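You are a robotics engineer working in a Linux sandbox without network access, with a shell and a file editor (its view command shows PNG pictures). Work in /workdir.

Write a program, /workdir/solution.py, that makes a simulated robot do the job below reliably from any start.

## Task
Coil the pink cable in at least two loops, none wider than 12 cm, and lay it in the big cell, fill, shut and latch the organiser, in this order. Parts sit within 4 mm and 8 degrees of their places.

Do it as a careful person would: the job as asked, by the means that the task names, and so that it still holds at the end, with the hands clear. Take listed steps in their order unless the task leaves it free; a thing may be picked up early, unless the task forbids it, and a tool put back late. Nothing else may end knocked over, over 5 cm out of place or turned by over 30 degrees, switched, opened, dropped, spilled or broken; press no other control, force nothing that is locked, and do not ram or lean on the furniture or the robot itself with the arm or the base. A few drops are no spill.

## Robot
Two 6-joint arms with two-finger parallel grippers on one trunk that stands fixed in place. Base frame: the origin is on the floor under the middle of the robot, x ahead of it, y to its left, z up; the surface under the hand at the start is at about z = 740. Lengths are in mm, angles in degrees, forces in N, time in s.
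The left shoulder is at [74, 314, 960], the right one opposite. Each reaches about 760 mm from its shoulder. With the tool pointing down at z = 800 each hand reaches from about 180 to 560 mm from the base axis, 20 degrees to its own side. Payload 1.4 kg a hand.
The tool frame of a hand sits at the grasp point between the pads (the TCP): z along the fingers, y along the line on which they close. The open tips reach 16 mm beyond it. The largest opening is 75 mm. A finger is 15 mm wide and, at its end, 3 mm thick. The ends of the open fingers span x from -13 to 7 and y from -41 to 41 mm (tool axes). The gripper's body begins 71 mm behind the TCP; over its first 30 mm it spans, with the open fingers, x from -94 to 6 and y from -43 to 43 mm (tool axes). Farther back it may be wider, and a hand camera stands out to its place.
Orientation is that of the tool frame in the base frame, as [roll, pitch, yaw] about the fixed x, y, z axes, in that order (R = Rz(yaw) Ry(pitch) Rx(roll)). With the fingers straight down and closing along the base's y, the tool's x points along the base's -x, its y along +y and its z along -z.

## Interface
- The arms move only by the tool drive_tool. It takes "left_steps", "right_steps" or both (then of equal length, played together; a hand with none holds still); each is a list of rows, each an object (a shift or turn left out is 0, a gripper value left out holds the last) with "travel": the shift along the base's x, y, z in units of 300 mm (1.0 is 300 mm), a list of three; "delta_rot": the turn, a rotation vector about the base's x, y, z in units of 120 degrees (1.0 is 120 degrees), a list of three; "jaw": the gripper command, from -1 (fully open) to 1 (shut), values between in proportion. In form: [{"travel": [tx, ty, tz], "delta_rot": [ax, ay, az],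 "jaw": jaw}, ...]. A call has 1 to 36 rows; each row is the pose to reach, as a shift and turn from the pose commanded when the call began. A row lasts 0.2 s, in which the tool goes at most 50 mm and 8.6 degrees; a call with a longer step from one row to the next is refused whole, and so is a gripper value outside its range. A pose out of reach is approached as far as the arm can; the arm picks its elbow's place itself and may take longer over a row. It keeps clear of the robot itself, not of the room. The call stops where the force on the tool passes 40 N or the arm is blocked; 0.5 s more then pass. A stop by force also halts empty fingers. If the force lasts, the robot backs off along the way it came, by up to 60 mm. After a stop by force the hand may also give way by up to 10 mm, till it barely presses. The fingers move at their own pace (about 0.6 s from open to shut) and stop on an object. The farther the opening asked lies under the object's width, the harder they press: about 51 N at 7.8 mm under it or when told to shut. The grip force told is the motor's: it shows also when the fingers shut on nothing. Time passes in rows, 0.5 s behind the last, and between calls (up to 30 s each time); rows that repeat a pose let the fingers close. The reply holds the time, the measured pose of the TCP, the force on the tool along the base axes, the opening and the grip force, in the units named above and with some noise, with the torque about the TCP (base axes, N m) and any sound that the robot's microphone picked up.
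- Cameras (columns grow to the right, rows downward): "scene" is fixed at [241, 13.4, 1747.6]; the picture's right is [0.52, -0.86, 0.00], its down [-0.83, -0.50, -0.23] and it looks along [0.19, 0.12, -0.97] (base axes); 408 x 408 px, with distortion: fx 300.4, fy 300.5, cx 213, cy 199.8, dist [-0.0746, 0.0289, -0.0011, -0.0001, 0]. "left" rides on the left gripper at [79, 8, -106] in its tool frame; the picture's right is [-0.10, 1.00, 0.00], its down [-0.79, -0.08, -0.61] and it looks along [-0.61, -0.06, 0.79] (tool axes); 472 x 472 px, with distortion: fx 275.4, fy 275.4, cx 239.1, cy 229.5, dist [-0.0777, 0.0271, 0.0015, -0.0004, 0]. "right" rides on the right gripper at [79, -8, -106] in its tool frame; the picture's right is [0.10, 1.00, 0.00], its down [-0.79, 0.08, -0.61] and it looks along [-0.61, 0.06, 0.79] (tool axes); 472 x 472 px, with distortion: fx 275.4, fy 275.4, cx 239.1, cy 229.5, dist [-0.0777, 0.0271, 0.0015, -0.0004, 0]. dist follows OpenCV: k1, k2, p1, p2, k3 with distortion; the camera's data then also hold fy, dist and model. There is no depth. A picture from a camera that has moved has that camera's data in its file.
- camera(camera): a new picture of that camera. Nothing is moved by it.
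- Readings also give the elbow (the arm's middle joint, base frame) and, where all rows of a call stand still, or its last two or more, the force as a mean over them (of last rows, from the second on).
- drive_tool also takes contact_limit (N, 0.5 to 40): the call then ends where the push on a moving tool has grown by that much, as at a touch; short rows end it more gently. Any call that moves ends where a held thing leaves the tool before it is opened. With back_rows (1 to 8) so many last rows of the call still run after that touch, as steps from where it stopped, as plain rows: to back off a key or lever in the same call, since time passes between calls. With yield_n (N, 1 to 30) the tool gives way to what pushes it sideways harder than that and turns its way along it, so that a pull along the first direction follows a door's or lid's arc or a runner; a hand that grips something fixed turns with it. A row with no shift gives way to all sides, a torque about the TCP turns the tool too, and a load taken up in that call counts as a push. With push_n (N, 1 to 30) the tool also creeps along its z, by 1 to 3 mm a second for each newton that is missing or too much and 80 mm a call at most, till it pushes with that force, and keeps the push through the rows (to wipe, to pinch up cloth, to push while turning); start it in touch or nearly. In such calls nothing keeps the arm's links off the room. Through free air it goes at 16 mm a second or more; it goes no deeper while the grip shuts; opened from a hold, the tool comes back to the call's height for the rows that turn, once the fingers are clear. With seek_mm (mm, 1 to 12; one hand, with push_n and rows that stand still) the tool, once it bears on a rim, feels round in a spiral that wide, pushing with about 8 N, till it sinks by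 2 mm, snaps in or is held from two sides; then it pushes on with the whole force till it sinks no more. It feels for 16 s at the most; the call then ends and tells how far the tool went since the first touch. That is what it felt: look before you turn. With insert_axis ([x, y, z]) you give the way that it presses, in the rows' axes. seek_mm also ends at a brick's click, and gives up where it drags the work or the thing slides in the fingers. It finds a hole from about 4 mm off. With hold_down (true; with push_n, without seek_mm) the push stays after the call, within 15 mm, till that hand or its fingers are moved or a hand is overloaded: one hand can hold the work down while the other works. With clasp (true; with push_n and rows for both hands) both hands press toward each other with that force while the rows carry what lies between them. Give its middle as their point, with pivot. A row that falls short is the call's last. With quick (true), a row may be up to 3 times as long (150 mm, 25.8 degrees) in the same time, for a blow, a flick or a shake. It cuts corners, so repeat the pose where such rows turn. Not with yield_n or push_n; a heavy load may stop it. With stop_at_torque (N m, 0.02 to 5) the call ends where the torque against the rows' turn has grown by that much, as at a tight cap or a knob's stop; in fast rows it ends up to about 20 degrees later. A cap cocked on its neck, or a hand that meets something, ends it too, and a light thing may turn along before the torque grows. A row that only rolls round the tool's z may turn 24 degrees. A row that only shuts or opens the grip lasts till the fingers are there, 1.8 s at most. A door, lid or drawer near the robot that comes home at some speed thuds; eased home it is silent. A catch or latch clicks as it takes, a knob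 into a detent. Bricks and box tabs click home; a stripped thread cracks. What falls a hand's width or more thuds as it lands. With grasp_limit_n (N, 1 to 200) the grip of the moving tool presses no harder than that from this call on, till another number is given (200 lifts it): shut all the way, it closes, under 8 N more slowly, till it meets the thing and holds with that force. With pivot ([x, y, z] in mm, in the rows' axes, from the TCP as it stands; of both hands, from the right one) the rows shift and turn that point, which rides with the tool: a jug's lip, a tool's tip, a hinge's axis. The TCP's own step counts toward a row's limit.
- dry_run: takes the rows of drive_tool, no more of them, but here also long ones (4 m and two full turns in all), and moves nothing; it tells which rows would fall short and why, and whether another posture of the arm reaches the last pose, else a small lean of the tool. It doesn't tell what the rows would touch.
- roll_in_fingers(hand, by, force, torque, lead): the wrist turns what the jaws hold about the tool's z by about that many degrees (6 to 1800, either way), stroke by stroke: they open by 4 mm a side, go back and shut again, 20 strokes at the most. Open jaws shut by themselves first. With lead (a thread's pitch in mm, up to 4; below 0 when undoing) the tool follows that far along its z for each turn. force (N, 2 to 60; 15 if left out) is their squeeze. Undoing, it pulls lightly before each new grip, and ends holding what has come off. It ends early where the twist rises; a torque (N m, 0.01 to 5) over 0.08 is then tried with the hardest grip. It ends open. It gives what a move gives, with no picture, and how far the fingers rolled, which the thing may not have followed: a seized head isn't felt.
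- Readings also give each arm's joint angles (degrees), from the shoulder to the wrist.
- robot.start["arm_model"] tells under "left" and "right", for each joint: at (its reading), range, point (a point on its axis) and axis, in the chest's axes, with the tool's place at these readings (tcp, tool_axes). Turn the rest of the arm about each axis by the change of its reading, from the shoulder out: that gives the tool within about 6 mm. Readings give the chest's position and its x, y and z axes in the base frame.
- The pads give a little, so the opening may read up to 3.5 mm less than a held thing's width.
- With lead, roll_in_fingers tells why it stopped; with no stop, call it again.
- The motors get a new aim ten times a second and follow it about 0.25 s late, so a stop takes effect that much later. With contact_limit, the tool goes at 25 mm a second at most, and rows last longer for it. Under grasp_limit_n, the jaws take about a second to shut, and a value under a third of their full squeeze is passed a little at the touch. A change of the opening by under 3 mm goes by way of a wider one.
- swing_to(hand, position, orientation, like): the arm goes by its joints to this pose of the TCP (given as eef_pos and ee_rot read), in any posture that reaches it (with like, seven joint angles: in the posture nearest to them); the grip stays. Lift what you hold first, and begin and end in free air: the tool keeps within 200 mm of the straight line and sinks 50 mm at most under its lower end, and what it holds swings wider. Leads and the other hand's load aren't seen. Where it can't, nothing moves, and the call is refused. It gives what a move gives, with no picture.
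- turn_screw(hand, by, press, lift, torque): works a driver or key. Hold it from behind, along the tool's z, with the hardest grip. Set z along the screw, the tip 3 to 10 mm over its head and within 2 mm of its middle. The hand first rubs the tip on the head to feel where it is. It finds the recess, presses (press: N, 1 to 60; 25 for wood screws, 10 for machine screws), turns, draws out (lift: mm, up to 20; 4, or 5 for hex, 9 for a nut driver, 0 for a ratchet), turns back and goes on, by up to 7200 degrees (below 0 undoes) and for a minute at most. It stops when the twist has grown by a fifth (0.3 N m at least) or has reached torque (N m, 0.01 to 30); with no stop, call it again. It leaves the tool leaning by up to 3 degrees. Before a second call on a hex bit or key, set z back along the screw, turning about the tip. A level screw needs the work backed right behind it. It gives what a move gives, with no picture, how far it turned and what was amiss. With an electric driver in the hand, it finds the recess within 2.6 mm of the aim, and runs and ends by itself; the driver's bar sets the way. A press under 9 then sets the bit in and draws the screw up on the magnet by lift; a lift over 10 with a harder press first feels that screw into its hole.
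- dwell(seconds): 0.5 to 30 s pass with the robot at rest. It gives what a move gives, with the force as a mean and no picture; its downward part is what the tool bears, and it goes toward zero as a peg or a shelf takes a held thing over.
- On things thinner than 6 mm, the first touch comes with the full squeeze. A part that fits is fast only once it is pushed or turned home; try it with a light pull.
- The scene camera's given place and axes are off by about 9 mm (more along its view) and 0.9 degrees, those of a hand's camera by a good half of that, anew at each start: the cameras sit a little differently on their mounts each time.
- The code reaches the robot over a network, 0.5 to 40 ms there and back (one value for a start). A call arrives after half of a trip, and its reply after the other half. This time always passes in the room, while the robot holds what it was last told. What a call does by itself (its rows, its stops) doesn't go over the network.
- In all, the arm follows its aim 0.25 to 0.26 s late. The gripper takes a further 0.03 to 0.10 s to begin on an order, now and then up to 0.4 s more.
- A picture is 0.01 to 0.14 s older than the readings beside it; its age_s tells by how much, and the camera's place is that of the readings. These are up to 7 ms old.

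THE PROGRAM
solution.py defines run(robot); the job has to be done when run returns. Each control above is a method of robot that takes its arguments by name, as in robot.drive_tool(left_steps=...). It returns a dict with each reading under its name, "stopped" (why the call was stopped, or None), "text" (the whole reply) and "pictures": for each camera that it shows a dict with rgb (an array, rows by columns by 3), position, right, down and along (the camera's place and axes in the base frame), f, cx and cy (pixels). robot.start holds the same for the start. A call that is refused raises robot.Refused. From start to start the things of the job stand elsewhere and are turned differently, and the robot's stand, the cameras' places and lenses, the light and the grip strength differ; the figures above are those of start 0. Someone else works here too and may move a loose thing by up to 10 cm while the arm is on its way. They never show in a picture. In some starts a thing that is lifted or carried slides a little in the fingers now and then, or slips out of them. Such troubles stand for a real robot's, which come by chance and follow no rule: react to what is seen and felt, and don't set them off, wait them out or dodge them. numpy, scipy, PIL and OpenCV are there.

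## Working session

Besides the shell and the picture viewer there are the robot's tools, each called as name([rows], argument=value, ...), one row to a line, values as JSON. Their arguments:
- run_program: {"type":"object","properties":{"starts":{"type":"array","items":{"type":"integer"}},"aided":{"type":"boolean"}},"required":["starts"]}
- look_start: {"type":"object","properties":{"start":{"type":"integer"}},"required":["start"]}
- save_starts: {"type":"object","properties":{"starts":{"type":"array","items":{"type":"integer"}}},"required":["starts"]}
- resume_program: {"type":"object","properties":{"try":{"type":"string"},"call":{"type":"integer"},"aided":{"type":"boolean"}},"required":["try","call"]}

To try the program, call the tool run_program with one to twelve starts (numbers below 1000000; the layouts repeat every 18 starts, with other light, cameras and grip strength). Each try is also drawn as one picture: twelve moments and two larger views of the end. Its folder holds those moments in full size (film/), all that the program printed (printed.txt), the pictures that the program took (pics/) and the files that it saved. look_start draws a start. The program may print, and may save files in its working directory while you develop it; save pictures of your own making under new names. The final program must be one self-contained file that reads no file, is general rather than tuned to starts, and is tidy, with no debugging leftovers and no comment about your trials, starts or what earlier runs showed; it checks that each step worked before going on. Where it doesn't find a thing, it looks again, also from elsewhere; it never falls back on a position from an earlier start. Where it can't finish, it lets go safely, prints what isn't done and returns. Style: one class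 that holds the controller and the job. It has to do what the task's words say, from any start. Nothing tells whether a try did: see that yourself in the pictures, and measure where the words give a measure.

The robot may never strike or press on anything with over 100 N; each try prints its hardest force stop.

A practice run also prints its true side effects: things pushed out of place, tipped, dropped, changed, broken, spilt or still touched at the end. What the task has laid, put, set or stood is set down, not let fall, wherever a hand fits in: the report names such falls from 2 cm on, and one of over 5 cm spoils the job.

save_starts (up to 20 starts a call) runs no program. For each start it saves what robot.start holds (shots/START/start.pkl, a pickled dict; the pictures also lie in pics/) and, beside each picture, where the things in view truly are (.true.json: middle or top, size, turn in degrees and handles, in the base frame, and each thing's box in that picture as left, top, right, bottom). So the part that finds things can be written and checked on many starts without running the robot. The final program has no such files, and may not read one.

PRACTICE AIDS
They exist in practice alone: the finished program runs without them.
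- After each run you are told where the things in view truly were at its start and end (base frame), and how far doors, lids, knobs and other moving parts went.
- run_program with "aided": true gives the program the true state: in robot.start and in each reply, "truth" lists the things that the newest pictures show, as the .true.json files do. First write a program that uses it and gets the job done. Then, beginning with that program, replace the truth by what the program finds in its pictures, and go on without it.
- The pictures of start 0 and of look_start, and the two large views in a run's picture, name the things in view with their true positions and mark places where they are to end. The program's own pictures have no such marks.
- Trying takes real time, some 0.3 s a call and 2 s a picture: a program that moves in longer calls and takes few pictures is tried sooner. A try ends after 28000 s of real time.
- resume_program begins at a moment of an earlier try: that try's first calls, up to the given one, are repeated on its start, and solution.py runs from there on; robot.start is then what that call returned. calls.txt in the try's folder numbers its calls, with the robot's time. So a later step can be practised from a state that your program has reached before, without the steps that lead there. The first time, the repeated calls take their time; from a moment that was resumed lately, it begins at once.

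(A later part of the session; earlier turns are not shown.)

View /workdir/v/a.png

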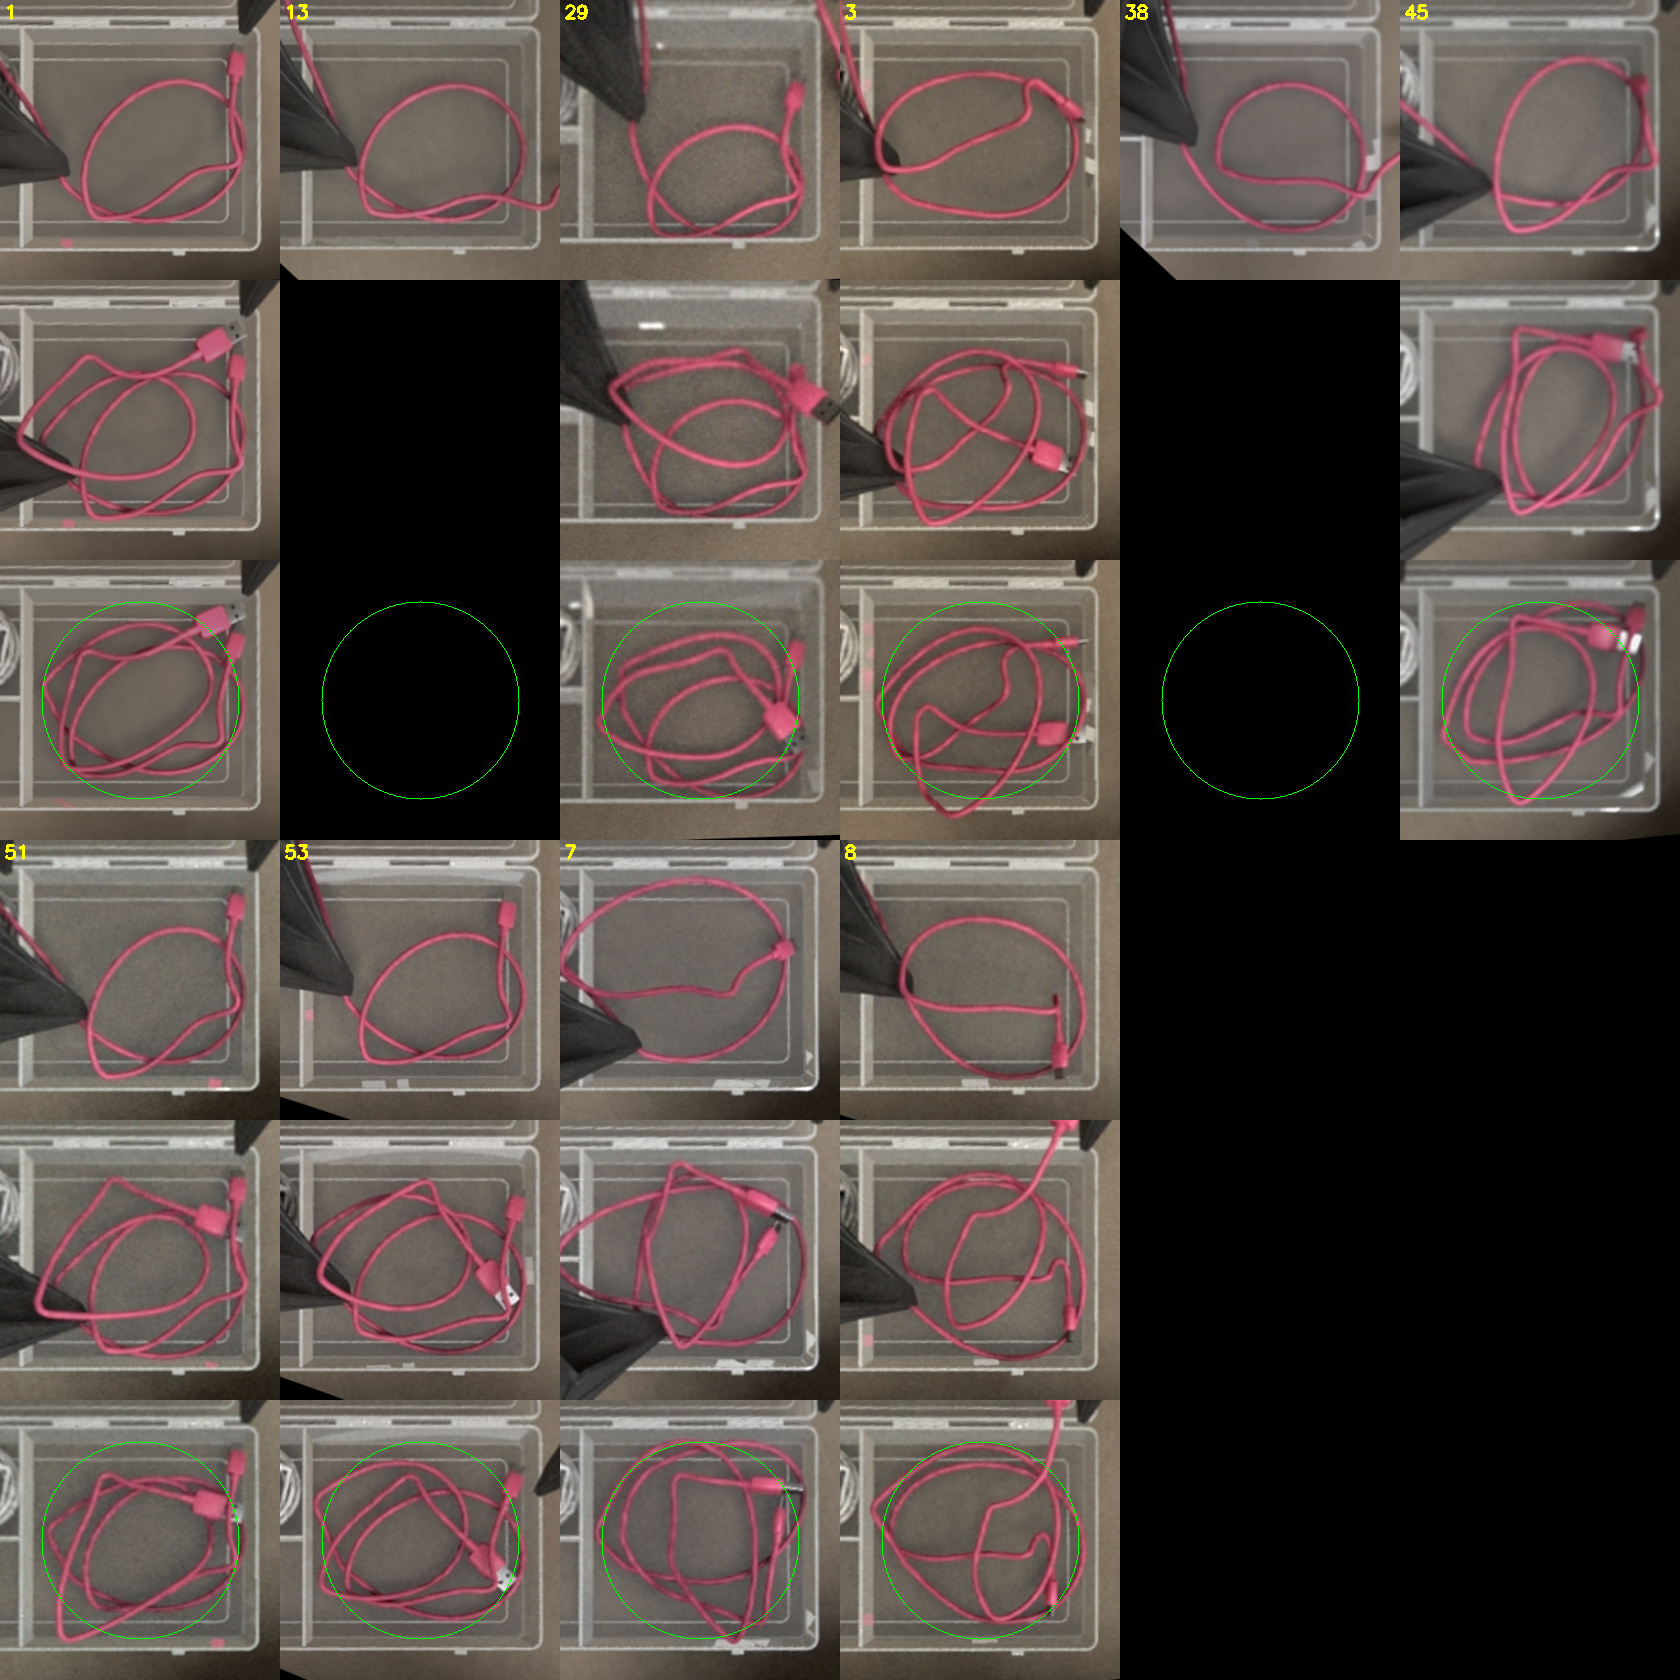

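```bash
cd /workdir; cat dev/rod.py; cat dev/opt5.py; nproc; grep -h -e ' stroke' -e ' hook' runs/069_start{1,13,38,3,7,8,51,53}/log.txt | cut -c1-90
```

```text
import numpy as np, mujoco, cv2
from scipy.spatial.transform import Rotation as Rot
from scipy.interpolate import splprep, splev
def resample(P,n):
    P=np.asarray(P,float); s=np.r_[0,np.cumsum(np.linalg.norm(np.diff(P,axis=0),axis=1))]
    t=np.linspace(0,s[-1],n); return np.c_[[np.interp(t,s,P[:,k]) for k in range(P.shape[1])]].T
def smooth(P,n=400):
    t,u=splprep(np.asarray(P,float).T,s=0); return np.array(splev(np.linspace(0,1,n),t)).T
def quat(R): return Rot.from_matrix(R).as_quat()[[3,0,1,2]]
class Rod:
    """shape: 2D polyline (mm) from the wide plug's back to the small plug's back. z=0 is the table."""
    def __init__(s,shape,l0=0.038,l1=0.028,settle=0.3,Lgb=80,gj=0.7,mu=0.6,mub=0.4,ky=1/45,mw=0.2,ms=0.08,n=44,L=885,box=None,dt=0.002,keep=1.0):
        P=resample(shape,n+1); e=np.diff(P,axis=0); a=np.unwrap(np.arctan2(e[:,1],e[:,0]))
        a=np.r_[a[0],a,a[-1]]; l=L/n/1000; rho=0.02; EI=rho*9.81*(Lgb/1000)**3; s.EI=EI
        s.n=n; s.l=l; s.ky=ky*1000*l
        lens=np.r_[l0,np.full(n,l),l1]; s.lens=lens; mid=(n+2)//2; s.mid=mid
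        k=EI/l; dmp=k*0.02; arm=max(k*dt*dt*1.0,2e-8)
        def geom(i,sg):
            c=sg*lens[i]/2
            if i==0: return f'<geom type="box" pos="{c} 0 0" size="{l0/2} {0.0075 if l0>.03 else .002} {0.004 if l0>.03 else .002}" mass="{mw*rho}"/>'
            if i==n+1: return f'<geom type="box" pos="{c} 0 0" size="{l1/2} {0.0075 if l1>.03 else .0055} {0.004 if l1>.03 else .003}" mass="{ms*rho}"/>'
            return f'<geom type="capsule" fromto="0 0 0 {sg*lens[i]} 0 0" size="0.0019" mass="{rho*l}"/>'
        def J(i): return ''.join(f'<joint name="{ax}{i}" axis="{v}" stiffness="{k*g}" damping="{dmp*g}" armature="{arm}"/>' for ax,v,g in (('z','0 0 1',1),('y','0 1 0',1),('x','1 0 0',gj)))
        fw=''.join(f'<body name="b{i}" pos="{lens[i-1]} 0 0">{J(i)}{geom(i,1)}' for i in range(mid+1,n+2))+'</body>'*(n+1-mid)
        bw=''.join(f'<body name="b{i}" pos="{0 if i==mid-1 else -lens[i+1]} 0 0">{J(i)}{geom(i,-1)}' for i in range(mid-1,-1,-1))+'</body>'*mid
        B=''
        if box is not None:
            w=lambda x,y,sx,sy,z=.0135,sz=.0135: f'<geom type="box" pos="{x} {y} {z}" size="{sx} {sy} {sz}" friction="{mub}" priority="2" contype="1" conaffinity="0"/>'
            B=f'<body pos="{box[0]/1000} {box[1]/1000} 0" euler="0 0 {box[2]}">'+w(0,.0335,.064,.1015,-.003,.005)+w(.063,.0335,.001,.1015)+w(-.063,.0335,.001,.1015)+w(0,-.067,.064,.001)+w(0,.067,.064,.001)+w(0,.134,.064,.001)+w(0,.1,.001,.033)+w(.031,.1,.028,.028,.012,.01)+\
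              f'<geom type="box" pos="0.131 .0335 .0165" euler="0 8.4 0" size=".065 .1015 .002" friction="{mub}" priority="2" contype="1" conaffinity="0"/></body>'
        H=''.join(f'<body name="h{h}" mocap="true" pos="0 0 2"/>'+''.join(f'<body name="f{h}{j}" mocap="true" pos="0 {j} 3"><geom type="mesh" mesh="fin" friction="0.8" priority="3" contype="1" conaffinity="0"/><geom type="box" size="0.05 0.036 0.05" pos="0.044 0 0.137" friction="0.8" priority="3" contype="1" conaffinity="0"/></body>' for j in (0,1)) for h in (0,1))
        E=''.join(f'<weld name="w{h}_{i}" body1="h{h}" body2="b{i}" active="false" solref="0.004 1" solimp="0.999 0.9999 0.001" torquescale="0.5"/>' for h in (0,1) for i in range(n+2))
        xml=f'''<mujoco><option timestep="{dt}" integrator="implicitfast" cone="elliptic" impratio="10" tolerance="1e-6" iterations="20" jacobian="sparse"/>
<asset><mesh name="fin" scale=".001 .001 .001" vertex="-7 -1.5 0 -7 1.5 0 8 -1.5 0 8 1.5 0 -7 -2 87 -7 2 87 70 -2 87 70 2 87"/></asset><default><geom friction="{mu}" solref="0.005 1" solimp="0.97 0.995 0.001"/></default>
<worldbody><geom type="plane" size="2 2 .1" priority="1" contype="1" conaffinity="0"/>{B}{H}<body name="b{mid}"><freejoint/>{geom(mid,1)}{fw}{bw}</body></worldbody><equality>{E}</equality></mujoco>'''
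        s.m=m=mujoco.MjModel.from_xml_string(xml); s.d=d=mujoco.MjData(m); s.box=box
        s.bid=np.array([m.body(f'b{i}').id for i in range(n+2)])
        ids=[i for i in range(n+2) if i!=mid]
        s.qz=np.array([m.joint(f'z{i}').qposadr[0] for i in ids]); s.qy=s.qz+1; s.qx=s.qz+2
        ang=np.array([a[i]-a[i-1] if i>mid else a[i]-a[i+1] for i in ids])
        d.qpos[s.qz]=ang; m.qpos_spring[s.qz]=ang*keep
        d.qpos[:3]=[*(P[mid-1]/1000),0.004]; d.qpos[3:7]=[np.cos(a[mid]/2),0,0,np.sin(a[mid]/2)]
        s.hand=[None,None]; s.log=[]; s.hp=[None,None]
        s.run(settle)
    def pts(s):
        X=s.d.xpos[s.bid]; A=s.d.xmat[s.bid].reshape(-1,3,3)[:,:,0]; m=s.mid
        return 1000*np.vstack([X[:m]-A[:m]*s.lens[:m,None],X[m:],X[-1]+A[-1]*s.lens[-1]])
    def seg(s,i):
        P=s.pts(); return (P[i]+P[i+1])/2, s.d.xmat[s.bid[i]].reshape(3,3).copy()
    def plastic(s):
        q,r=s.d.qpos,s.m.qpos_spring; dz,dy=q[s.qz]-r[s.qz],q[s.qy]-r[s.qy]; n=np.hypot(dz,dy)+1e-9
        f=np.maximum(0,1-s.ky/n); r[s.qz]+=f*dz; r[s.qy]+=f*dy
    def run(s,T,fn=None):
        n=max(1,int(round(T/s.m.opt.timestep)))
        for k in range(n):
            if fn: fn((k+1)/n)
            mujoco.mj_step(s.m,s.d)
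            if k%10==0: s.plastic()
    def setp(s,h,p,R):
        s.hp[h]=(np.array(p,float),R); s.d.mocap_pos[3*h]=np.array(p)/1000; s.d.mocap_quat[3*h]=quat(R)
    def grab(s,h,segs,p=None,R=None):
        segs=np.atleast_1d(segs); c,Rs=s.seg(segs[0])
        if p is None: p=c
        if R is None: R=Rot.from_euler('z',np.arctan2(Rs[1,0],Rs[0,0])).as_matrix()
        s.setp(h,p,R)
        for i in segs:
            e=s.m.equality(f'w{h}_{i}').id; b=s.bid[i]; Rb=s.d.xmat[b].reshape(3,3); c=s.seg(i)[0]/1000
            s.m.eq_data[e,:3]=Rb.T@(c-s.d.xpos[b]); s.m.eq_data[e,3:6]=R.T@(c-np.array(p)/1000); s.m.eq_data[e,6:10]=quat(R.T@Rb); s.d.eq_active[e]=1
    def release(s,h):
        s.d.eq_active[h*(s.n+2):(h+1)*(s.n+2)]=0; s.hp[h]=None
    def move(s,T,*tg):
        """tg: (h, p, rotvec degrees)"""
        st=[(h,s.hp[h][0],np.array(p,float),s.hp[h][1],np.radians(rv)) for h,p,rv in tg]
        def fn(u):
            for h,p0,p1,R0,rv in st: s.setp(h,p0+(p1-p0)*u,Rot.from_rotvec(rv*u).as_matrix()@R0)
        s.run(T,fn)
    def snap(s,t=''): s.log.append((t,s.pts(),[None if h is None else h[0].copy() for h in s.hp]))
def draw(log,box=None,c=(0,0),span=400,size=260,cols=6):
    ims=[]
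    for t,P,H in log:
        k=size/span; im=np.full((size+size//2,size,3),245,np.uint8)
        tp=lambda p:(int((size/2-(p[1]-c[1])*k)*16),int((size/2-(p[0]-c[0])*k)*16)); sd=lambda p:(tp(p)[0],int((size*1.5-4-p[2]*k)*16))
        if box is not None:
            R=Rot.from_euler('z',box[2],degrees=True).as_matrix()[:2,:2]
            Q=np.array([[62,66],[62,-66],[-62,-66],[-62,66]])@R.T+box[:2]
            cv2.polylines(im,[np.int32([tp(q) for q in Q])],True,(90,90,90),1,cv2.LINE_AA,4)
            cv2.rectangle(im,sd([0,box[1]+66,27]),sd([0,box[1]-66,0]),(90,90,90),1,cv2.LINE_AA,4)
        for i in np.argsort(P[1:,2]+P[:-1,2]):
            z=(P[i,2]+P[i+1,2])/2; col=(140,60,230) if z<12 else (0,150,230) if z<27 else (200,120,0)
            w=4 if i==0 else 3 if i==len(P)-2 else 1
            cv2.line(im,tp(P[i]),tp(P[i+1]),col,w,cv2.LINE_AA,4); cv2.line(im,sd(P[i]),sd(P[i+1]),col,w,cv2.LINE_AA,4)
        for h in H:
            if h is not None: cv2.circle(im,tp(h),60,(0,140,0),1,cv2.LINE_AA,4)
        cv2.putText(im,str(t),(3,12),0,0.4,(0,0,0),1); im[:,-1]=0; im[-1]=0; ims.append(im)
    while len(ims)%cols: ims.append(np.zeros_like(ims[0]))
    return np.vstack([np.hstack(ims[r:r+cols]) for r in range(0,len(ims),cols)])
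px1=[(292,130),(290,155),(285,180),(268,205),(240,217),(200,221),(160,218),(125,225),(95,245),(78,275),(68,310),(57,410),(64,455),(85,495),(125,522),(170,538),(260,555),(340,565),(400,568),(450,562),(490,548),(520,520),(545,472),(555,420),(558,360),(555,320),(538,287),(510,265),(465,254),(420,240),(396,218),(386,190),(386,160),(390,138)]
S1=smooth([(543-v*.6,-83-u*.6) for u,v in px1])
px13=[(68,138),(55,163),(44,188),(22,202),(0,212),(-17,235),(-14,263),(0,283),(30,314),(62,337),(100,346),(140,342),(200,318),(260,293),(300,272),(320,238),(314,202),(285,178),(235,164),(200,168),(175,187),(155,210),(132,219),(113,210),(109,188),(120,168)]
S13=smooth([(533-v,12-u) for u,v in px13])
import sys,time,pickle,os; sys.path.insert(0,'/workdir/dev')
from sim_sw import *
import opt_lobe as O
from scipy.spatial.distance import pdist
NW=6; LL={'B':(475,510),'A':(410,458)}
DES={'B':((40,125),80,(160,150)),'A':((40,125),80,(160,150)),'a':((0,100),0,(130,150)),'b':((80,160),120,(160,140)),'c':((40,125),80,(160,150)),'d':((60,140),0,(160,140)),'e':((110,),0,(165,)),'f':((60,140,220),100,(160,140,130))}
def idx(s,d): return s.n+1 if d==0 else int(np.clip(round(s.n+.5-d/(s.l*1000)),1,s.n))
def prep(des,seed,log=False):
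    ks,sg,th=DES[des]; s,g=O.world(seed*2+(des=='A'),LL[des][0]); ea=np.r_[g.normal(0,3,2),g.normal(0,1.5)]; hy=180+g.normal(0,5); A=np.r_[25*H(137) if des=='B' else 35*H(105),45]+ea
    s.to(.6,(0,A,hy+(47 if des=='B' else 15),28*H(137)),(1,[70,-290,60],320,[0,0])); s.to(.3,(1,[80,-280,6],310)); s.release(1); s.run(.2); y=330
    for j,(d,t) in enumerate(zip(ks,th)):
        i=idx(s,d+(g.normal(0,5) if d else 0)); y=s.take(1,i,y); ln=(i-.5)*s.l*1000+7; u=272+g.normal(0,8); p=np.r_[A[:2]+(ln-g.uniform(22,38))*H(u),12]
        s.to(.4,(1,p+[*(-25*H(u)),0],u+t/2)); s.to(.4,(1,p,u+t+g.normal(0,8)))
        if log: s.snap('k')
        if j<len(ks)-1: s.to(.3,(1,np.r_[p[:2]-60*H(u)+20*H(u+90),4],u+t-20)); y=330
        else: q=A[:2]+(.55*ln+12+g.uniform(-10,20))*H(280+g.normal(0,6)); s.to(.5,(1,[*(q+[10,-30]),50],455)); s.to(.3,(1,[*q,4],470+g.normal(0,10))); y=450
        s.release(1); s.run(.25)
        if log: s.snap('r')
    i=idx(s,sg+(g.normal(0,5) if sg else 0)); y0=s.take(1,i,y,180)
    if log: s.snap('%d'%(y0-180))
    s.up(1,50,.15); s.y0=y0; s.ea=ea; s.hy=hy; return s,g
BANK={}
def get(des,seed,log):
    if log: return prep(des,seed,True)
    k=(des,seed%48)
    if k not in BANK:
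        s,g=prep(*k); BANK[k]=(s,s.d.qpos.copy(),s.m.qpos_spring.copy(),s.d.eq_active.copy(),[a.copy() for a in s.st])
    s,q,sp,eq,st=BANK[k]; s.d.qpos[:]=q; s.d.qvel[:]=0; s.d.qacc_warmstart[:]=0; s.m.qpos_spring[:]=sp; s.d.eq_active[:]=eq; s.put(0,st[0].copy()); s.put(1,st[1].copy()); mujoco.mj_forward(s.m,s.d)
    return s,np.random.default_rng(seed)
def unpack(x): return x[:4],x[4:].reshape(NW,4)
def run(x,seed,des,Y,log=False):
    s,g=get(des,seed,log); A,Wp=unpack(x); ea,hy=s.ea,s.hy; eh=np.r_[g.normal(0,4,2),g.normal(0,1.5)]; dy=g.uniform(-10,10)
    ld=H(262+g.uniform(-20,60)); lean=lambda z:g.uniform(12,30)*ld
    for j,w in enumerate(Wp):
        tg=[(1,w[:3]+eh,180+Y+dy-max(w[3],0),lean(w[2]))]
        if j==NW-1: tg.append((0,np.r_[0,A[2],A[3]]+ea,hy))
        s.to(.7 if j==0 else .45,*tg)
        if j==0: s.to(.35,(0,np.r_[0,A[0],A[1]]+ea,hy,40*H(hy-90)))
        if log and j>0: s.snap(j)
    s.run(.05); s.release(1); s.run(.45); P=s.pts()
    if not np.isfinite(P).all(): return 100,[]
    Q=P[3:,:2]@Rz(s.box[2])[:2,:2]; out=np.maximum(np.abs(Q)-[59,63],0).max(1); z=P[3:,2]; edge=(np.abs(Q)-[52,56]).max(1)>0
    e=np.diff(P[:-1],axis=0); a=np.unwrap(np.arctan2(e[:,1],e[:,0])); turn=(a[-1]-a[0])/2/np.pi; r=np.linalg.norm(P[:-1,:2],axis=1); wd=pdist(P[:-1,:2]).max()
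    b=np.unwrap(np.arctan2(P[:,1],P[:,0])); wind=(b[-1]-b[0])/2/np.pi
    c=min(7,np.sqrt(out.max())+.1*out.mean()+3*(out.max()>2))+.12*np.clip((z*edge).max()-19,0,12)+.08*np.clip(z[3:].max()-22,0,30)+min(5,5*max(0,1.3-turn)+5*max(0,1.3-wind))
    c+=.15*np.clip(r.max()-52,0,25)+.05*np.clip(wd-100,0,30)
    if log: s.snap('o%d r%d w%d t%.1f'%(out.max(),r.max(),wd,turn))
    return c,[(t,P,Hh,s.box[2]) for t,P,Hh in s.log]
def limits(x):
    A,Wp=unpack(x); p=max(0,A[0]-56)+max(0,30-A[2])
    for r,z in (A[:2],A[2:]): p+=max(0,30-(z+(65-r)*1.11-9))+max(0,9-z)
    for j,w in enumerate(Wp):
        p+=max(0,w[2]-270)*.2+max(0,-w[3])*.3+max(0,np.hypot(w[0],w[1])-140)*.2+max(0,np.interp(w[2],(50,110),(-28,-70))-w[0])*.3+max(0,w[0]-90)*.3
        if w[2]<220: p+=max(0,w[1]-(A[2 if j==NW-1 else 0]-58))*.3
        p+=max(0,(9 if np.hypot(w[0],w[1])<42 else 42)-w[2])*.5
    p+=max(0,Wp[-1,2]-16)*.5+max(0,np.hypot(*Wp[-1,:2])-40)*.5
    return p*.3
O.run,O.limits=run,limits
def start(des):
    return pickle.load(open('/workdir/v/rc.pkl','rb'))
    return np.r_[48,32,42,14, 0,-38,270*k,230, 75*k,-45,220*k,110, 17,-25,175*k,60, -40*k,-30,105*k,35, -25,-35,52,10, -15,-28,10,5.]
SG=np.r_[3,3,4,3,np.tile([18,18,18,25],5),10,8,2,15.]
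if __name__=='__main__':
    gens=int(sys.argv[1]); N=int(os.environ.get('N',16)); rows=[]
    with Pool(2) as pool:
        for des in sys.argv[2].split(','):
            name='s'+des; f=f'/workdir/v/{name}.pkl'; x=pickle.load(open(f,'rb')) if os.path.exists(f) else start(des[0])
            if gens: x=O.cma(x,SG*float(os.environ.get('S',1)),des[0],LL[des[0]][1],gens,pool,ns=4,name=name)
            R=pool.starmap(run,[(x,k,des[0],LL[des[0]][1],True) for k in range(N)]); print(des,'mean %.2f'%np.mean([r[0] for r in R]),*[r[1][-1][0] for r in R],sep=' | '); print(np.round(x[:4]),np.round(x[4:]).reshape(-1,4).tolist(),flush=True)
            ims=[draw([l[:3] for l in r[1]],box=np.array([0,0,r[1][0][3]]),c=(0,0),span=260,size=110,cols=14)[:,-660:] if 0 else np.hstack([draw([l[:3] for l in r[1][:-6]][-5:],box=np.array([0,0,r[1][0][3]]),c=(0,-170),span=480,size=110,cols=5),draw([l[:3] for l in r[1][-6:]],box=np.array([0,0,r[1][0][3]]),span=240,size=110,cols=6)]) for r in R[:int(os.environ.get('R',6))]]
            cv2.imwrite(f'/workdir/v/{name}.png',np.vstack(ims)); rows+=ims
    cv2.imwrite('/workdir/v/a.png',np.vstack(rows))
2
250.9 stroke 1 turned 243 can 525
256.0 hook [ -5. -29.] [75.  4.] [-20.   8.] 0
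345.9 stroke -1 turned 254 can 451
350.0 hook [30. -3.] [  59. -103.] [ 8. 40.] 4
260.7 stroke 1 turned 266 can 525
265.8 hook [ -7. -28.] [ 81. -40.] [-28.   8.] 0
256.1 stroke 1 turned 249 can 516
261.1 hook [-16. -25.] [ 74. -22.] [-20.  -4.] 0
317.3 stroke 1 turned 257 can 527
322.4 hook [ -4. -29.] [80.  8.] [-24.  12.] 0
410.2 stroke -1 turned 235 can 449
414.3 hook [30. -2.] [  53. -105.] [12. 40.] 5
442.9 stroke 1 turned 226 can 522
448.7 hook [  5. -29.] [107. -37.] [-40.  20.] 8
544.3 stroke -1 turned 235 can 454
548.7 hook [29.  7.] [ 41. -84.] [ 4. 28.] 0
261.5 stroke 1 turned 260 can 521
266.2 hook [-11. -27.] [75. -3.] [-24.   0.] 0
356.2 stroke -1 turned 240 can 455
360.3 hook [29. -8.] [  65. -108.] [ 4. 36.] 14
286.3 stroke 1 turned 243 can 526
291.3 hook [ -1. -29.] [77. 14.] [-20.  12.] 0
406.9 stroke -1 turned 239 can 450
411.0 hook [30.  1.] [ -0. -87.] [12. 28.] 0
197.6 stroke 1 turned 260 can 525
202.3 hook [-13. -26.] [74. -3.] [-20.   0.] 0
291.6 stroke -1 turned 234 can 451
295.7 hook [ 27. -11.] [  16. -115.] [ 4. 40.] 18
```

```bash
cd /workdir && cat dev/sim_sw.py | head -60; cat dev/opt_lobe.py | head -70; python dev/hooks.py 069
```

```text
import sys; sys.path.insert(0,'/workdir/dev')
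from rod import *
from sim_rel import widths
from multiprocessing import Pool
H=lambda a: np.array([np.cos(np.radians(a)),np.sin(np.radians(a))])
wrap=lambda a:(a+180)%360-180
Rz=lambda a:Rot.from_euler('z',a,degrees=True).as_matrix()
def Lean(v): return Rot.from_rotvec(np.radians([-v[1],v[0],0])).as_matrix()   # top leans toward v (degrees)
class W(Rod):
    """hand state: position, yaw of the held piece's forward direction, lean vector"""
    def init(s): s.st=[None,None]; s.gap=[0,0]; s.flip=[0,0]; s.seg_of=[0,0]; return s
    def put(s,h,st):
        s.st[h]=st; R=Lean(st[4:6])@Rz(st[3]); Rod.setp(s,h,st[:3],R); F=R@Rz(s.flip[h])
        for j,sg in enumerate((1,-1)):
            s.d.mocap_pos[3*h+1+j]=(st[:3]+F@[0,sg*s.gap[h],-3])/1000; s.d.mocap_quat[3*h+1+j]=quat(F)
    def release(s,h):
        Rod.release(s,h); s.d.mocap_pos[3*h+1:3*h+3,2]=3
    def take(s,h,i,near,flip=0):
        c,R=s.seg(i); y=np.degrees(np.arctan2(R[1,0],R[0,0]))+(180 if i==0 else 0); y=near+wrap(y-near)
        s.gap[h]=10 if i==0 else 8 if i==s.n+1 else 4.2; s.flip[h]=flip; s.seg_of[h]=i
        s.grab(h,i,R=Rz(y)); s.put(h,np.r_[c,y,0,0]); return y
    def to(s,T,*tg):
        a=[(h,s.st[h].copy(),np.r_[p,y,(l[0] if l else s.st[h][4:6])]) for h,p,y,*l in tg]
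        def fn(u):
            for h,p,q in a: s.put(h,p+(q-p)*u)
        s.run(T,fn)
    def up(s,h,d,T=.4): s.to(T,(h,s.st[h][:3]+[0,0,d],s.st[h][3]))
def lay(s,h,sg,ax,o,y1,pe,snaps=(5,11,17)):
    """sg=+1 counter-clockwise. ax: angle of the anchor round the cell."""
    y0=s.st[h][3]; N=20
    def P(u):
        a=pe-sg*(1-u)*o.ph; r=o.rho+(o.re-o.rho)*u
        return [*(r*H(a)-o.off*H(ax)*(1-u)),o.ze+(o.h-o.ze)*(1-u)]
    ya=y0+(y1-y0)*o.pre
    s.to(1.5,(h,P(0),ya)); s.snap('top')
    for j in range(1,N+1):
        u=j/N; s.to(.2,(h,P(u),ya+(y1-ya)*min(1,u/o.done)))
        if j in snaps: s.snap(j)
    s.snap('end'); s.release(h); s.run(.8); s.snap('free')
def trial(kw):
    o=dict(mid=22,h=300,rho=30,re=35,ph=360,off=20,pre=.5,done=.9,ze=16,mu=.65,mub=.65,Lgb=98,gj=1,sh=13,ra=62,za=12,YA=-343,YB=343,ax=225,pe=60,m2=18,anc=1); o.update(kw); o=type('o',(),o)
    S={13:S13,1:S1}[o.sh]; S=S-S[0]+[130,-200]
    s=W(S,Lgb=o.Lgb,gj=o.gj,mu=o.mu,mub=o.mub,ky=1/50,mw=.15,ms=.07,box=(0,0,0)).init()
    s.take(0,0,0,180); s.up(0,80); s.to(2.5,(0,[-20,330,70],90)); s.up(0,0)
    s.take(1,o.mid,270,180); s.up(1,50)
    s.to(1.2,(1,[*(o.ra*H(o.ax)),60],o.ax+90,45*H(o.ax)),(0,[60,330,60],0)); s.up(1,o.za-60); s.snap(str(list(kw.values())))
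    lay(s,0,-1,o.ax,o,o.YA,o.pe)
    s.release(1); s.run(.6); s.snap('swap')
    s.take(1,s.n+1,-60); s.up(1,10); p=s.st[1][:3]
    if o.anc:
        P=s.pts()[10:28]; i=10+np.argmax((P[:-1,:2]+P[1:,:2])@H(135)); y=s.take(0,i,225,180)
        s.to(.6,(0,[*(o.ra*H(135)),o.za],225,45*H(135)))
    s.to(1,(1,[80,-300,40],30))
    lay(s,1,1,135,o,o.YB,-o.pe,(8,14))
    s.release(0); s.run(.6); s.snap('done')
    print(kw,widths(s.pts()),flush=True)
    return s.log
def main(trial):
    A=eval(sys.argv[1])
    with Pool(2) as p: L=p.map(trial,A)
import sys,time,pickle; sys.path.insert(0,'/workdir/dev')
from sim_sw import *
from sim_rel import setshape
def halves():
    out=[]
    for S in (S1,S13):
        P=resample(S,45); a=np.unwrap(np.arctan2(*np.diff(P,axis=0).T[::-1])); k=np.diff(a)
        out+=[(k,0),(k[::-1],1)]
    return out
HV=halves()
def world(seed,L,dt=.004):
    g=np.random.default_rng(seed); k,wide=HV[seed%4]; L=L+g.uniform(-25,25); n=int(round(L/20.1))
    s=W(np.c_[np.linspace(0,1,5)*L,np.full(5,-400)],l0=.015,l1=.038 if wide else .028,settle=.004,Lgb=98*g.uniform(.92,1.08),gj=g.uniform(.7,1.1),mu=g.uniform(.5,.8),mub=g.uniform(.4,.8),ky=g.uniform(.9,1.1)/50,mw=.15,ms=.15 if wide else .07,n=n,L=L,box=(0,0,g.uniform(-35,35)),dt=dt).init()
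    mem=np.clip(np.r_[k,0][-(n+1):],-.45,.45)+g.normal(0,.06,n+1); mem[-1]+=g.uniform(0,.7); mem[0]+=g.uniform(0,.5)
    sg=np.where(np.arange(n+1)<s.mid,-1,1)
    # start: an arc from the anchor, rising to the plug
    Ls=s.lens*1000; t=np.radians(180+np.r_[0,np.cumsum(mem)]*0+np.linspace(0,200,n+2)); up=np.radians(np.linspace(0,25,n+2))
    P=np.vstack([[0,0,0],np.cumsum(Ls[:,None]*np.c_[np.cos(t)*np.cos(up),np.sin(t)*np.cos(up),np.sin(up)],0)]); P+=[0,50,45]-(P[0]+P[1])/2
    s.m.qpos_spring[s.qz]=mem*sg; s.m.qpos_spring[s.qy]=g.normal(0,.05,n+1); setshape(s,P)
    s.grab(0,0,R=Rz(180)); s.gap[0]=4.2; s.flip[0]=180*g.integers(2); s.put(0,np.r_[0,50,45,180,0,0.])
    c,R=s.seg(n+1); s.grab(1,n+1,R=R); s.gap[1]=10 if wide else 8; s.flip[1]=180; s.st[1]=np.r_[c,380,-25*H(20)]
    return s,g
NW=6
def unpack(x): return x[:4],x[4:].reshape(NW,4)
def run(x,seed,L,Y,log=False):
    s,g=world(seed,L); A,Wp=unpack(x); ea=np.r_[g.normal(0,5,2),g.normal(0,2)]; eh=np.r_[g.normal(0,5,2),g.normal(0,2)]; Y=Y+g.uniform(-25,25)
    hy=180+A[2]+g.normal(0,6); anchor=(0,np.r_[0,A[0],A[1]]+ea,hy,40*H(hy-90)+A[3]*H(hy))
    ld=H(270+g.uniform(-45,45)); lean=lambda z:(15+z/14)*ld
    for j,w in enumerate(Wp):
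        y=180+Y-w[3]; tg=[(1,w[:3]+eh,y,lean(w[2])*g.uniform(.5,1.2))]
        T=1.0 if j==0 else .55
        s.to(T,*(tg+[anchor] if j==0 else tg))
        if log: s.snap(j)
    s.run(.1); s.release(1); s.run(.5); P=s.pts()
    if not np.isfinite(P).all(): return 100,[]
    Q=P[3:,:2]@Rz(s.box[2])[:2,:2]; out=np.maximum(np.abs(Q)-[60,64],0).max(1); z=P[3:,2]
    a=np.unwrap(np.arctan2(P[:,1],P[:,0])); turn=(a[-1]-a[0])/2/np.pi; r=np.linalg.norm(P[:-1,:2],axis=1)
    c=np.sqrt(out.max())+.1*out.mean()+.15*np.maximum(z[3:]-20,0).mean()+.04*max(0,z[3:].max()-25)+6*max(0,1.3-turn*440/L)+.05*max(0,r.max()-56)+.05*max(0,25-r.min())
    if log: s.snap('%.1f t%.2f'%(c,turn))
    return c,[(t,P,Hh,s.box[2]) for t,P,Hh in s.log]
def limits(x):
    A,Wp=unpack(x); p=0
    p+=max(0,ZA-A[1])+max(0,A[0]-58)+max(0,abs(A[3])-25)*.3
    for j,w in enumerate(Wp):
        p+=max(0,w[2]-330)*.2+max(0,-w[3])*.3+max(0,np.hypot(w[0],w[1])-150)*.2
        if w[2]<220: p+=max(0,80-np.hypot(w[0],w[1]-A[0]))*.3+max(0,w[1]-(A[0]-50))*.3
        p+=max(0,(XMIN if w[2]<170 else -90)-w[0])*.3+max(0,w[0]-(90 if w[2]>170 else XMAX))*.3
        p+=max(0,(14 if np.hypot(w[0],w[1])<42 else 40)-w[2])*.5
    p+=max(0,Wp[-1,2]-24)*.5+max(0,np.hypot(*Wp[-1,:2])-42)*.5
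    return p*.3
ZA=28
import os
XMIN=float(os.environ.get('XMIN',-200)); XMAX=float(os.environ.get('XMAX',200))
def ev(a): return run(*a)[0]
def show(x,L,Y,seeds,pool):
    R=pool.starmap(run,[(x,k,L,Y,True) for k in seeds]); ims=[draw([l[:3] for l in r[1]],box=np.array([0,0,r[1][0][3]]),span=230,size=120,cols=7) for r in R]
    cv2.imwrite('/workdir/v/o.png',np.vstack([np.hstack(ims[i:i+2]) for i in range(0,len(ims),2)])); return [round(r[0],1) for r in R]
X0=np.r_[48,26,10,10, 0,-10,300,120, 25,-20,240,90, 25,-5,180,60, -20,-25,120,30, -10,-45,60,0, 25,-30,20,0.]
SG=np.r_[5,4,15,10,np.tile([22,22,25,35],5),15,12,3,15.]
def cma(x,sg,L,Y,gens,pool,lam=16,ns=3,name='o'):
    n=len(x); mu=lam//2; w=np.log(mu+.5)-np.log(np.arange(1,mu+1)); w/=w.sum(); me=1/(w**2).sum()
    C=np.eye(n); pc=np.zeros(n); cc=4/(n+4); c1=2/((n+1.3)**2+me)*3; cm=3*2*(me-2+1/me)/((n+2)**2+me); g=np.random.default_rng(); sig=1
    for it in range(gens):
        B=np.linalg.cholesky(C); Z=g.standard_normal((lam//2,n))@B.T; Z=np.vstack([Z,-Z]); X=x+sig*Z*sg; seeds=g.integers(10**6)*4+np.arange(ns)+g.integers(4)
        f=np.array(pool.map(ev,[(c,int(k),L,Y) for c in X for k in seeds],chunksize=ns)).reshape(lam,ns).mean(1); F=f+[limits(c) for c in X]
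        o=np.argsort(F)[:mu]; d=w@Z[o]; x=x+sig*d*sg; pc=(1-cc)*pc+np.sqrt(cc*(2-cc)*me)*d
        C=(1-c1-cm)*C+c1*np.outer(pc,pc)+cm*(Z[o].T*w)@Z[o]; sig*=.975
        print(it,'med %.2f best %.2f lim %.2f'%(np.median(f),f[o[0]],limits(x)),flush=True); pickle.dump(x,open(f'/workdir/v/{name}.pkl','wb'))
    return x
if __name__=='__main__':
```

View /workdir/v/a.png

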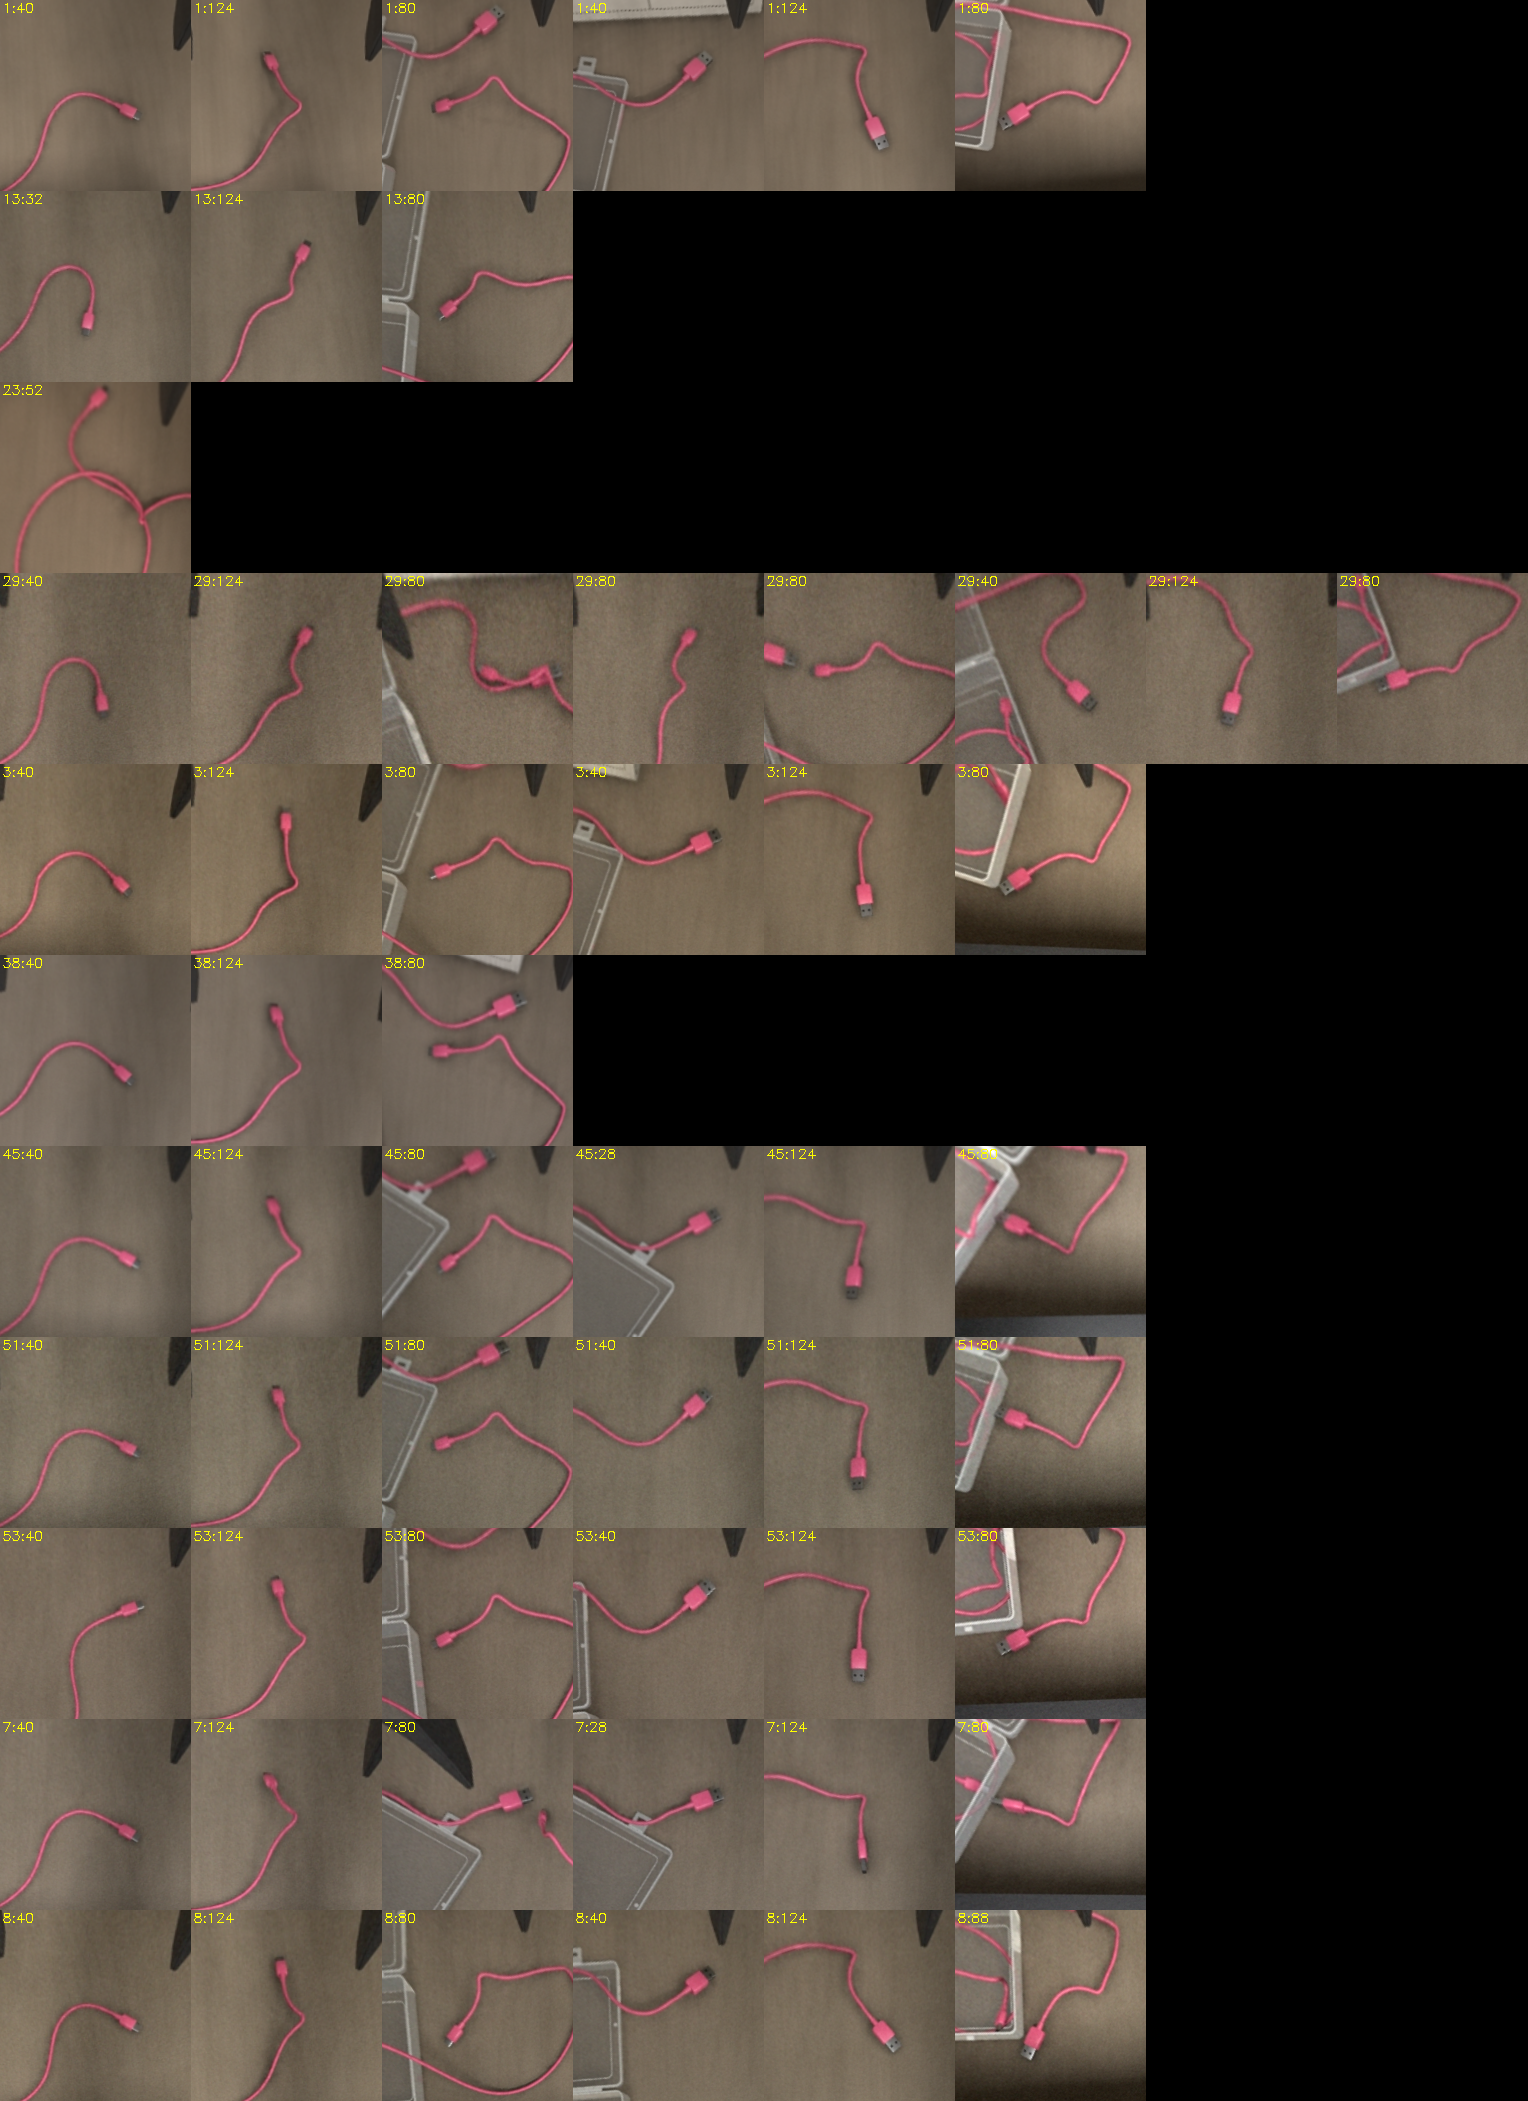

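```bash
cd /workdir && for s in 1 13 38 3 7 8 51 53 45 29; do echo -n "$s: "; grep -A1 ' hook' runs/069_start$s/log.txt | grep sweep | cut -d' ' -f3- | tr '\n' ' '; grep ' box' runs/069_start$s/log.txt | head -1 | cut -d']' -f1 | cut -d' ' -f3-| tr '\n' ' '; grep ' room' runs/069_start$s/log.txt | head -1; done; cat dev/off.py; cat dev/r.sh dev/mk.sh
```

```text
1: [] (-51, 0, -24) (148, 24, -16) [] (121, 0, -24) (-59, 0, -24) [294.   15.1 -13.4 53.1 room 0 0
13: [] (-51, -8, -16) (148, 0, -16) [355.2  89.6 -10.1 48.4 room 0 0
38: [] (-51, 0, -16) (148, 0, -16) [377.4   6.1   9.1 53.6 room 0 0
3: [] (-51, 8, -16) (148, 16, -16) [(-54, 32, -40)] (121, 8, -24) (-55, 0, -40) [242.9  21.7 -23.7 63.6 room 40 10
7: [(155, 40, -16), (148, 48, -16)] (-51, -8, -24) (148, 48, -16) [] (121, 0, -16) (-59, 0, -16) [304.6  -4.2 -30.8 52.5 room 8 0
8: [] (-51, 8, -16) (148, 8, -16) [] (121, 0, -24) (-59, 0, -24) [294.5  -9.9  -0.  52.7 room 8 0
51: [] (-51, 0, -24) (148, 24, -16) [] (121, 0, -24) (-59, 0, -32) [269.1  32.1 -20.5 70.9 room 32 0
53: [] (-51, 8, -16) (148, 8, -16) [] (121, 8, -24) (-59, 16, -32) [313.8  34.    4.  51.0 room 0 0
45: [] (-51, -8, -24) (148, 24, -16) [] (121, 8, -24) (-59, 0, -24) [235.4 104.4 -33.3 53.7 room 48 0
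29: [] (26, -8, -8) (148, -8, 8) [] (-51, -8, -16) (148, 0, -16) [] (121, 0, -24) (-59, 8, -24) [420.9 -11.8  22.8 51.8 room -8 0
import pickle, sys, numpy as np, cv2, json, glob
sys.path.insert(0,'/workdir/dev')
from job import *
np.set_printoptions(precision=1, suppress=True, linewidth=200, legacy='1.25')
class R: pass
def load(run, name='cal.pkl'):
    d=pickle.load(open(f'/workdir/runs/{run}/{name}','rb')); r=R(); r.start=d['start']; s=Job(r); s.error=d['error']; s.box=d['box']
    s.note=lambda *w: print(*w)
    return s,d
def overlay(s,v,k=2):
    im=cv2.resize(np.uint8(np.clip(v['rgb'][...,::-1]*1.3,0,255)),None,fx=k,fy=k,interpolation=cv2.INTER_CUBIC)
    for a,b in LINES:
        for p in s.project(v,s.placed(np.linspace(a,b,14))): cv2.circle(im,tuple(np.int32((p+.5)*k*16-8)),20,(0,0,255),-1,cv2.LINE_AA,4)
    return im
def sheet(ims,cols,path):
    ims=list(ims)
    while len(ims)%cols: ims.append(np.zeros_like(ims[0]))
    cv2.imwrite(path,np.vstack([np.hstack(ims[r:r+cols]) for r in range(0,len(ims),cols)]))
def startview(st,h):
    shot=st['pictures'][h]; rgb=np.asarray(shot['rgb'],np.float32)
    return dict(hand=h,rgb=rgb,dist=np.array(shot['dist'],float),focal=np.array([shot['f'],shot['fy']]),middle=np.array([shot['cx'],shot['cy']]),pos=np.array(shot['position'],float),rot=np.array([shot['right'],shot['down'],shot['along']],float).T,angles=np.array(st[h+'_joint angles'])[JOINTS],bright=np.log(cv2.GaussianBlur(0.6 * rgb[..., 2] + 0.4 * rgb[..., 1], (0, 0), 0.7) + 25))
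def shot(k):
    st=pickle.load(open(f'/workdir/shots/{k}/start.pkl','rb')); r=R(); r.start=st; T={}
    for f in glob.glob(f'/workdir/shots/{k}/pics/*.true.json'):
        for t in json.load(open(f))['things']: T[t['name']]=t
    return Job(r),st,T
def fileview(f,h='right'):
    shot=json.load(open(f[:-4]+'.json')); rgb=cv2.imread(f)[...,::-1].astype(np.float32)
    return dict(hand=h,rgb=rgb,dist=np.array(shot['dist'],float),focal=np.array([shot['f'],shot['fy']]),middle=np.array([shot['cx'],shot['cy']]),pos=np.array(shot['position'],float),rot=np.array([shot['right'],shot['down'],shot['along']],float).T,pink=3 * (rgb @ np.float32([1, -1.5, 0.5])) / (rgb.sum(2) + 30),bright=np.log(cv2.GaussianBlur(0.6 * rgb[..., 2] + 0.4 * rgb[..., 1], (0, 0), 0.7) + 25))
cd /workdir; echo "RESUME='$2'" | cat dev/job.py - dev/$1.py dev/hook.py > solution.py; python -m py_compile solution.py
cd /workdir; cat dev/job.py dev/$1.py dev/hook.py > solution.py; python -m py_compile solution.py
```

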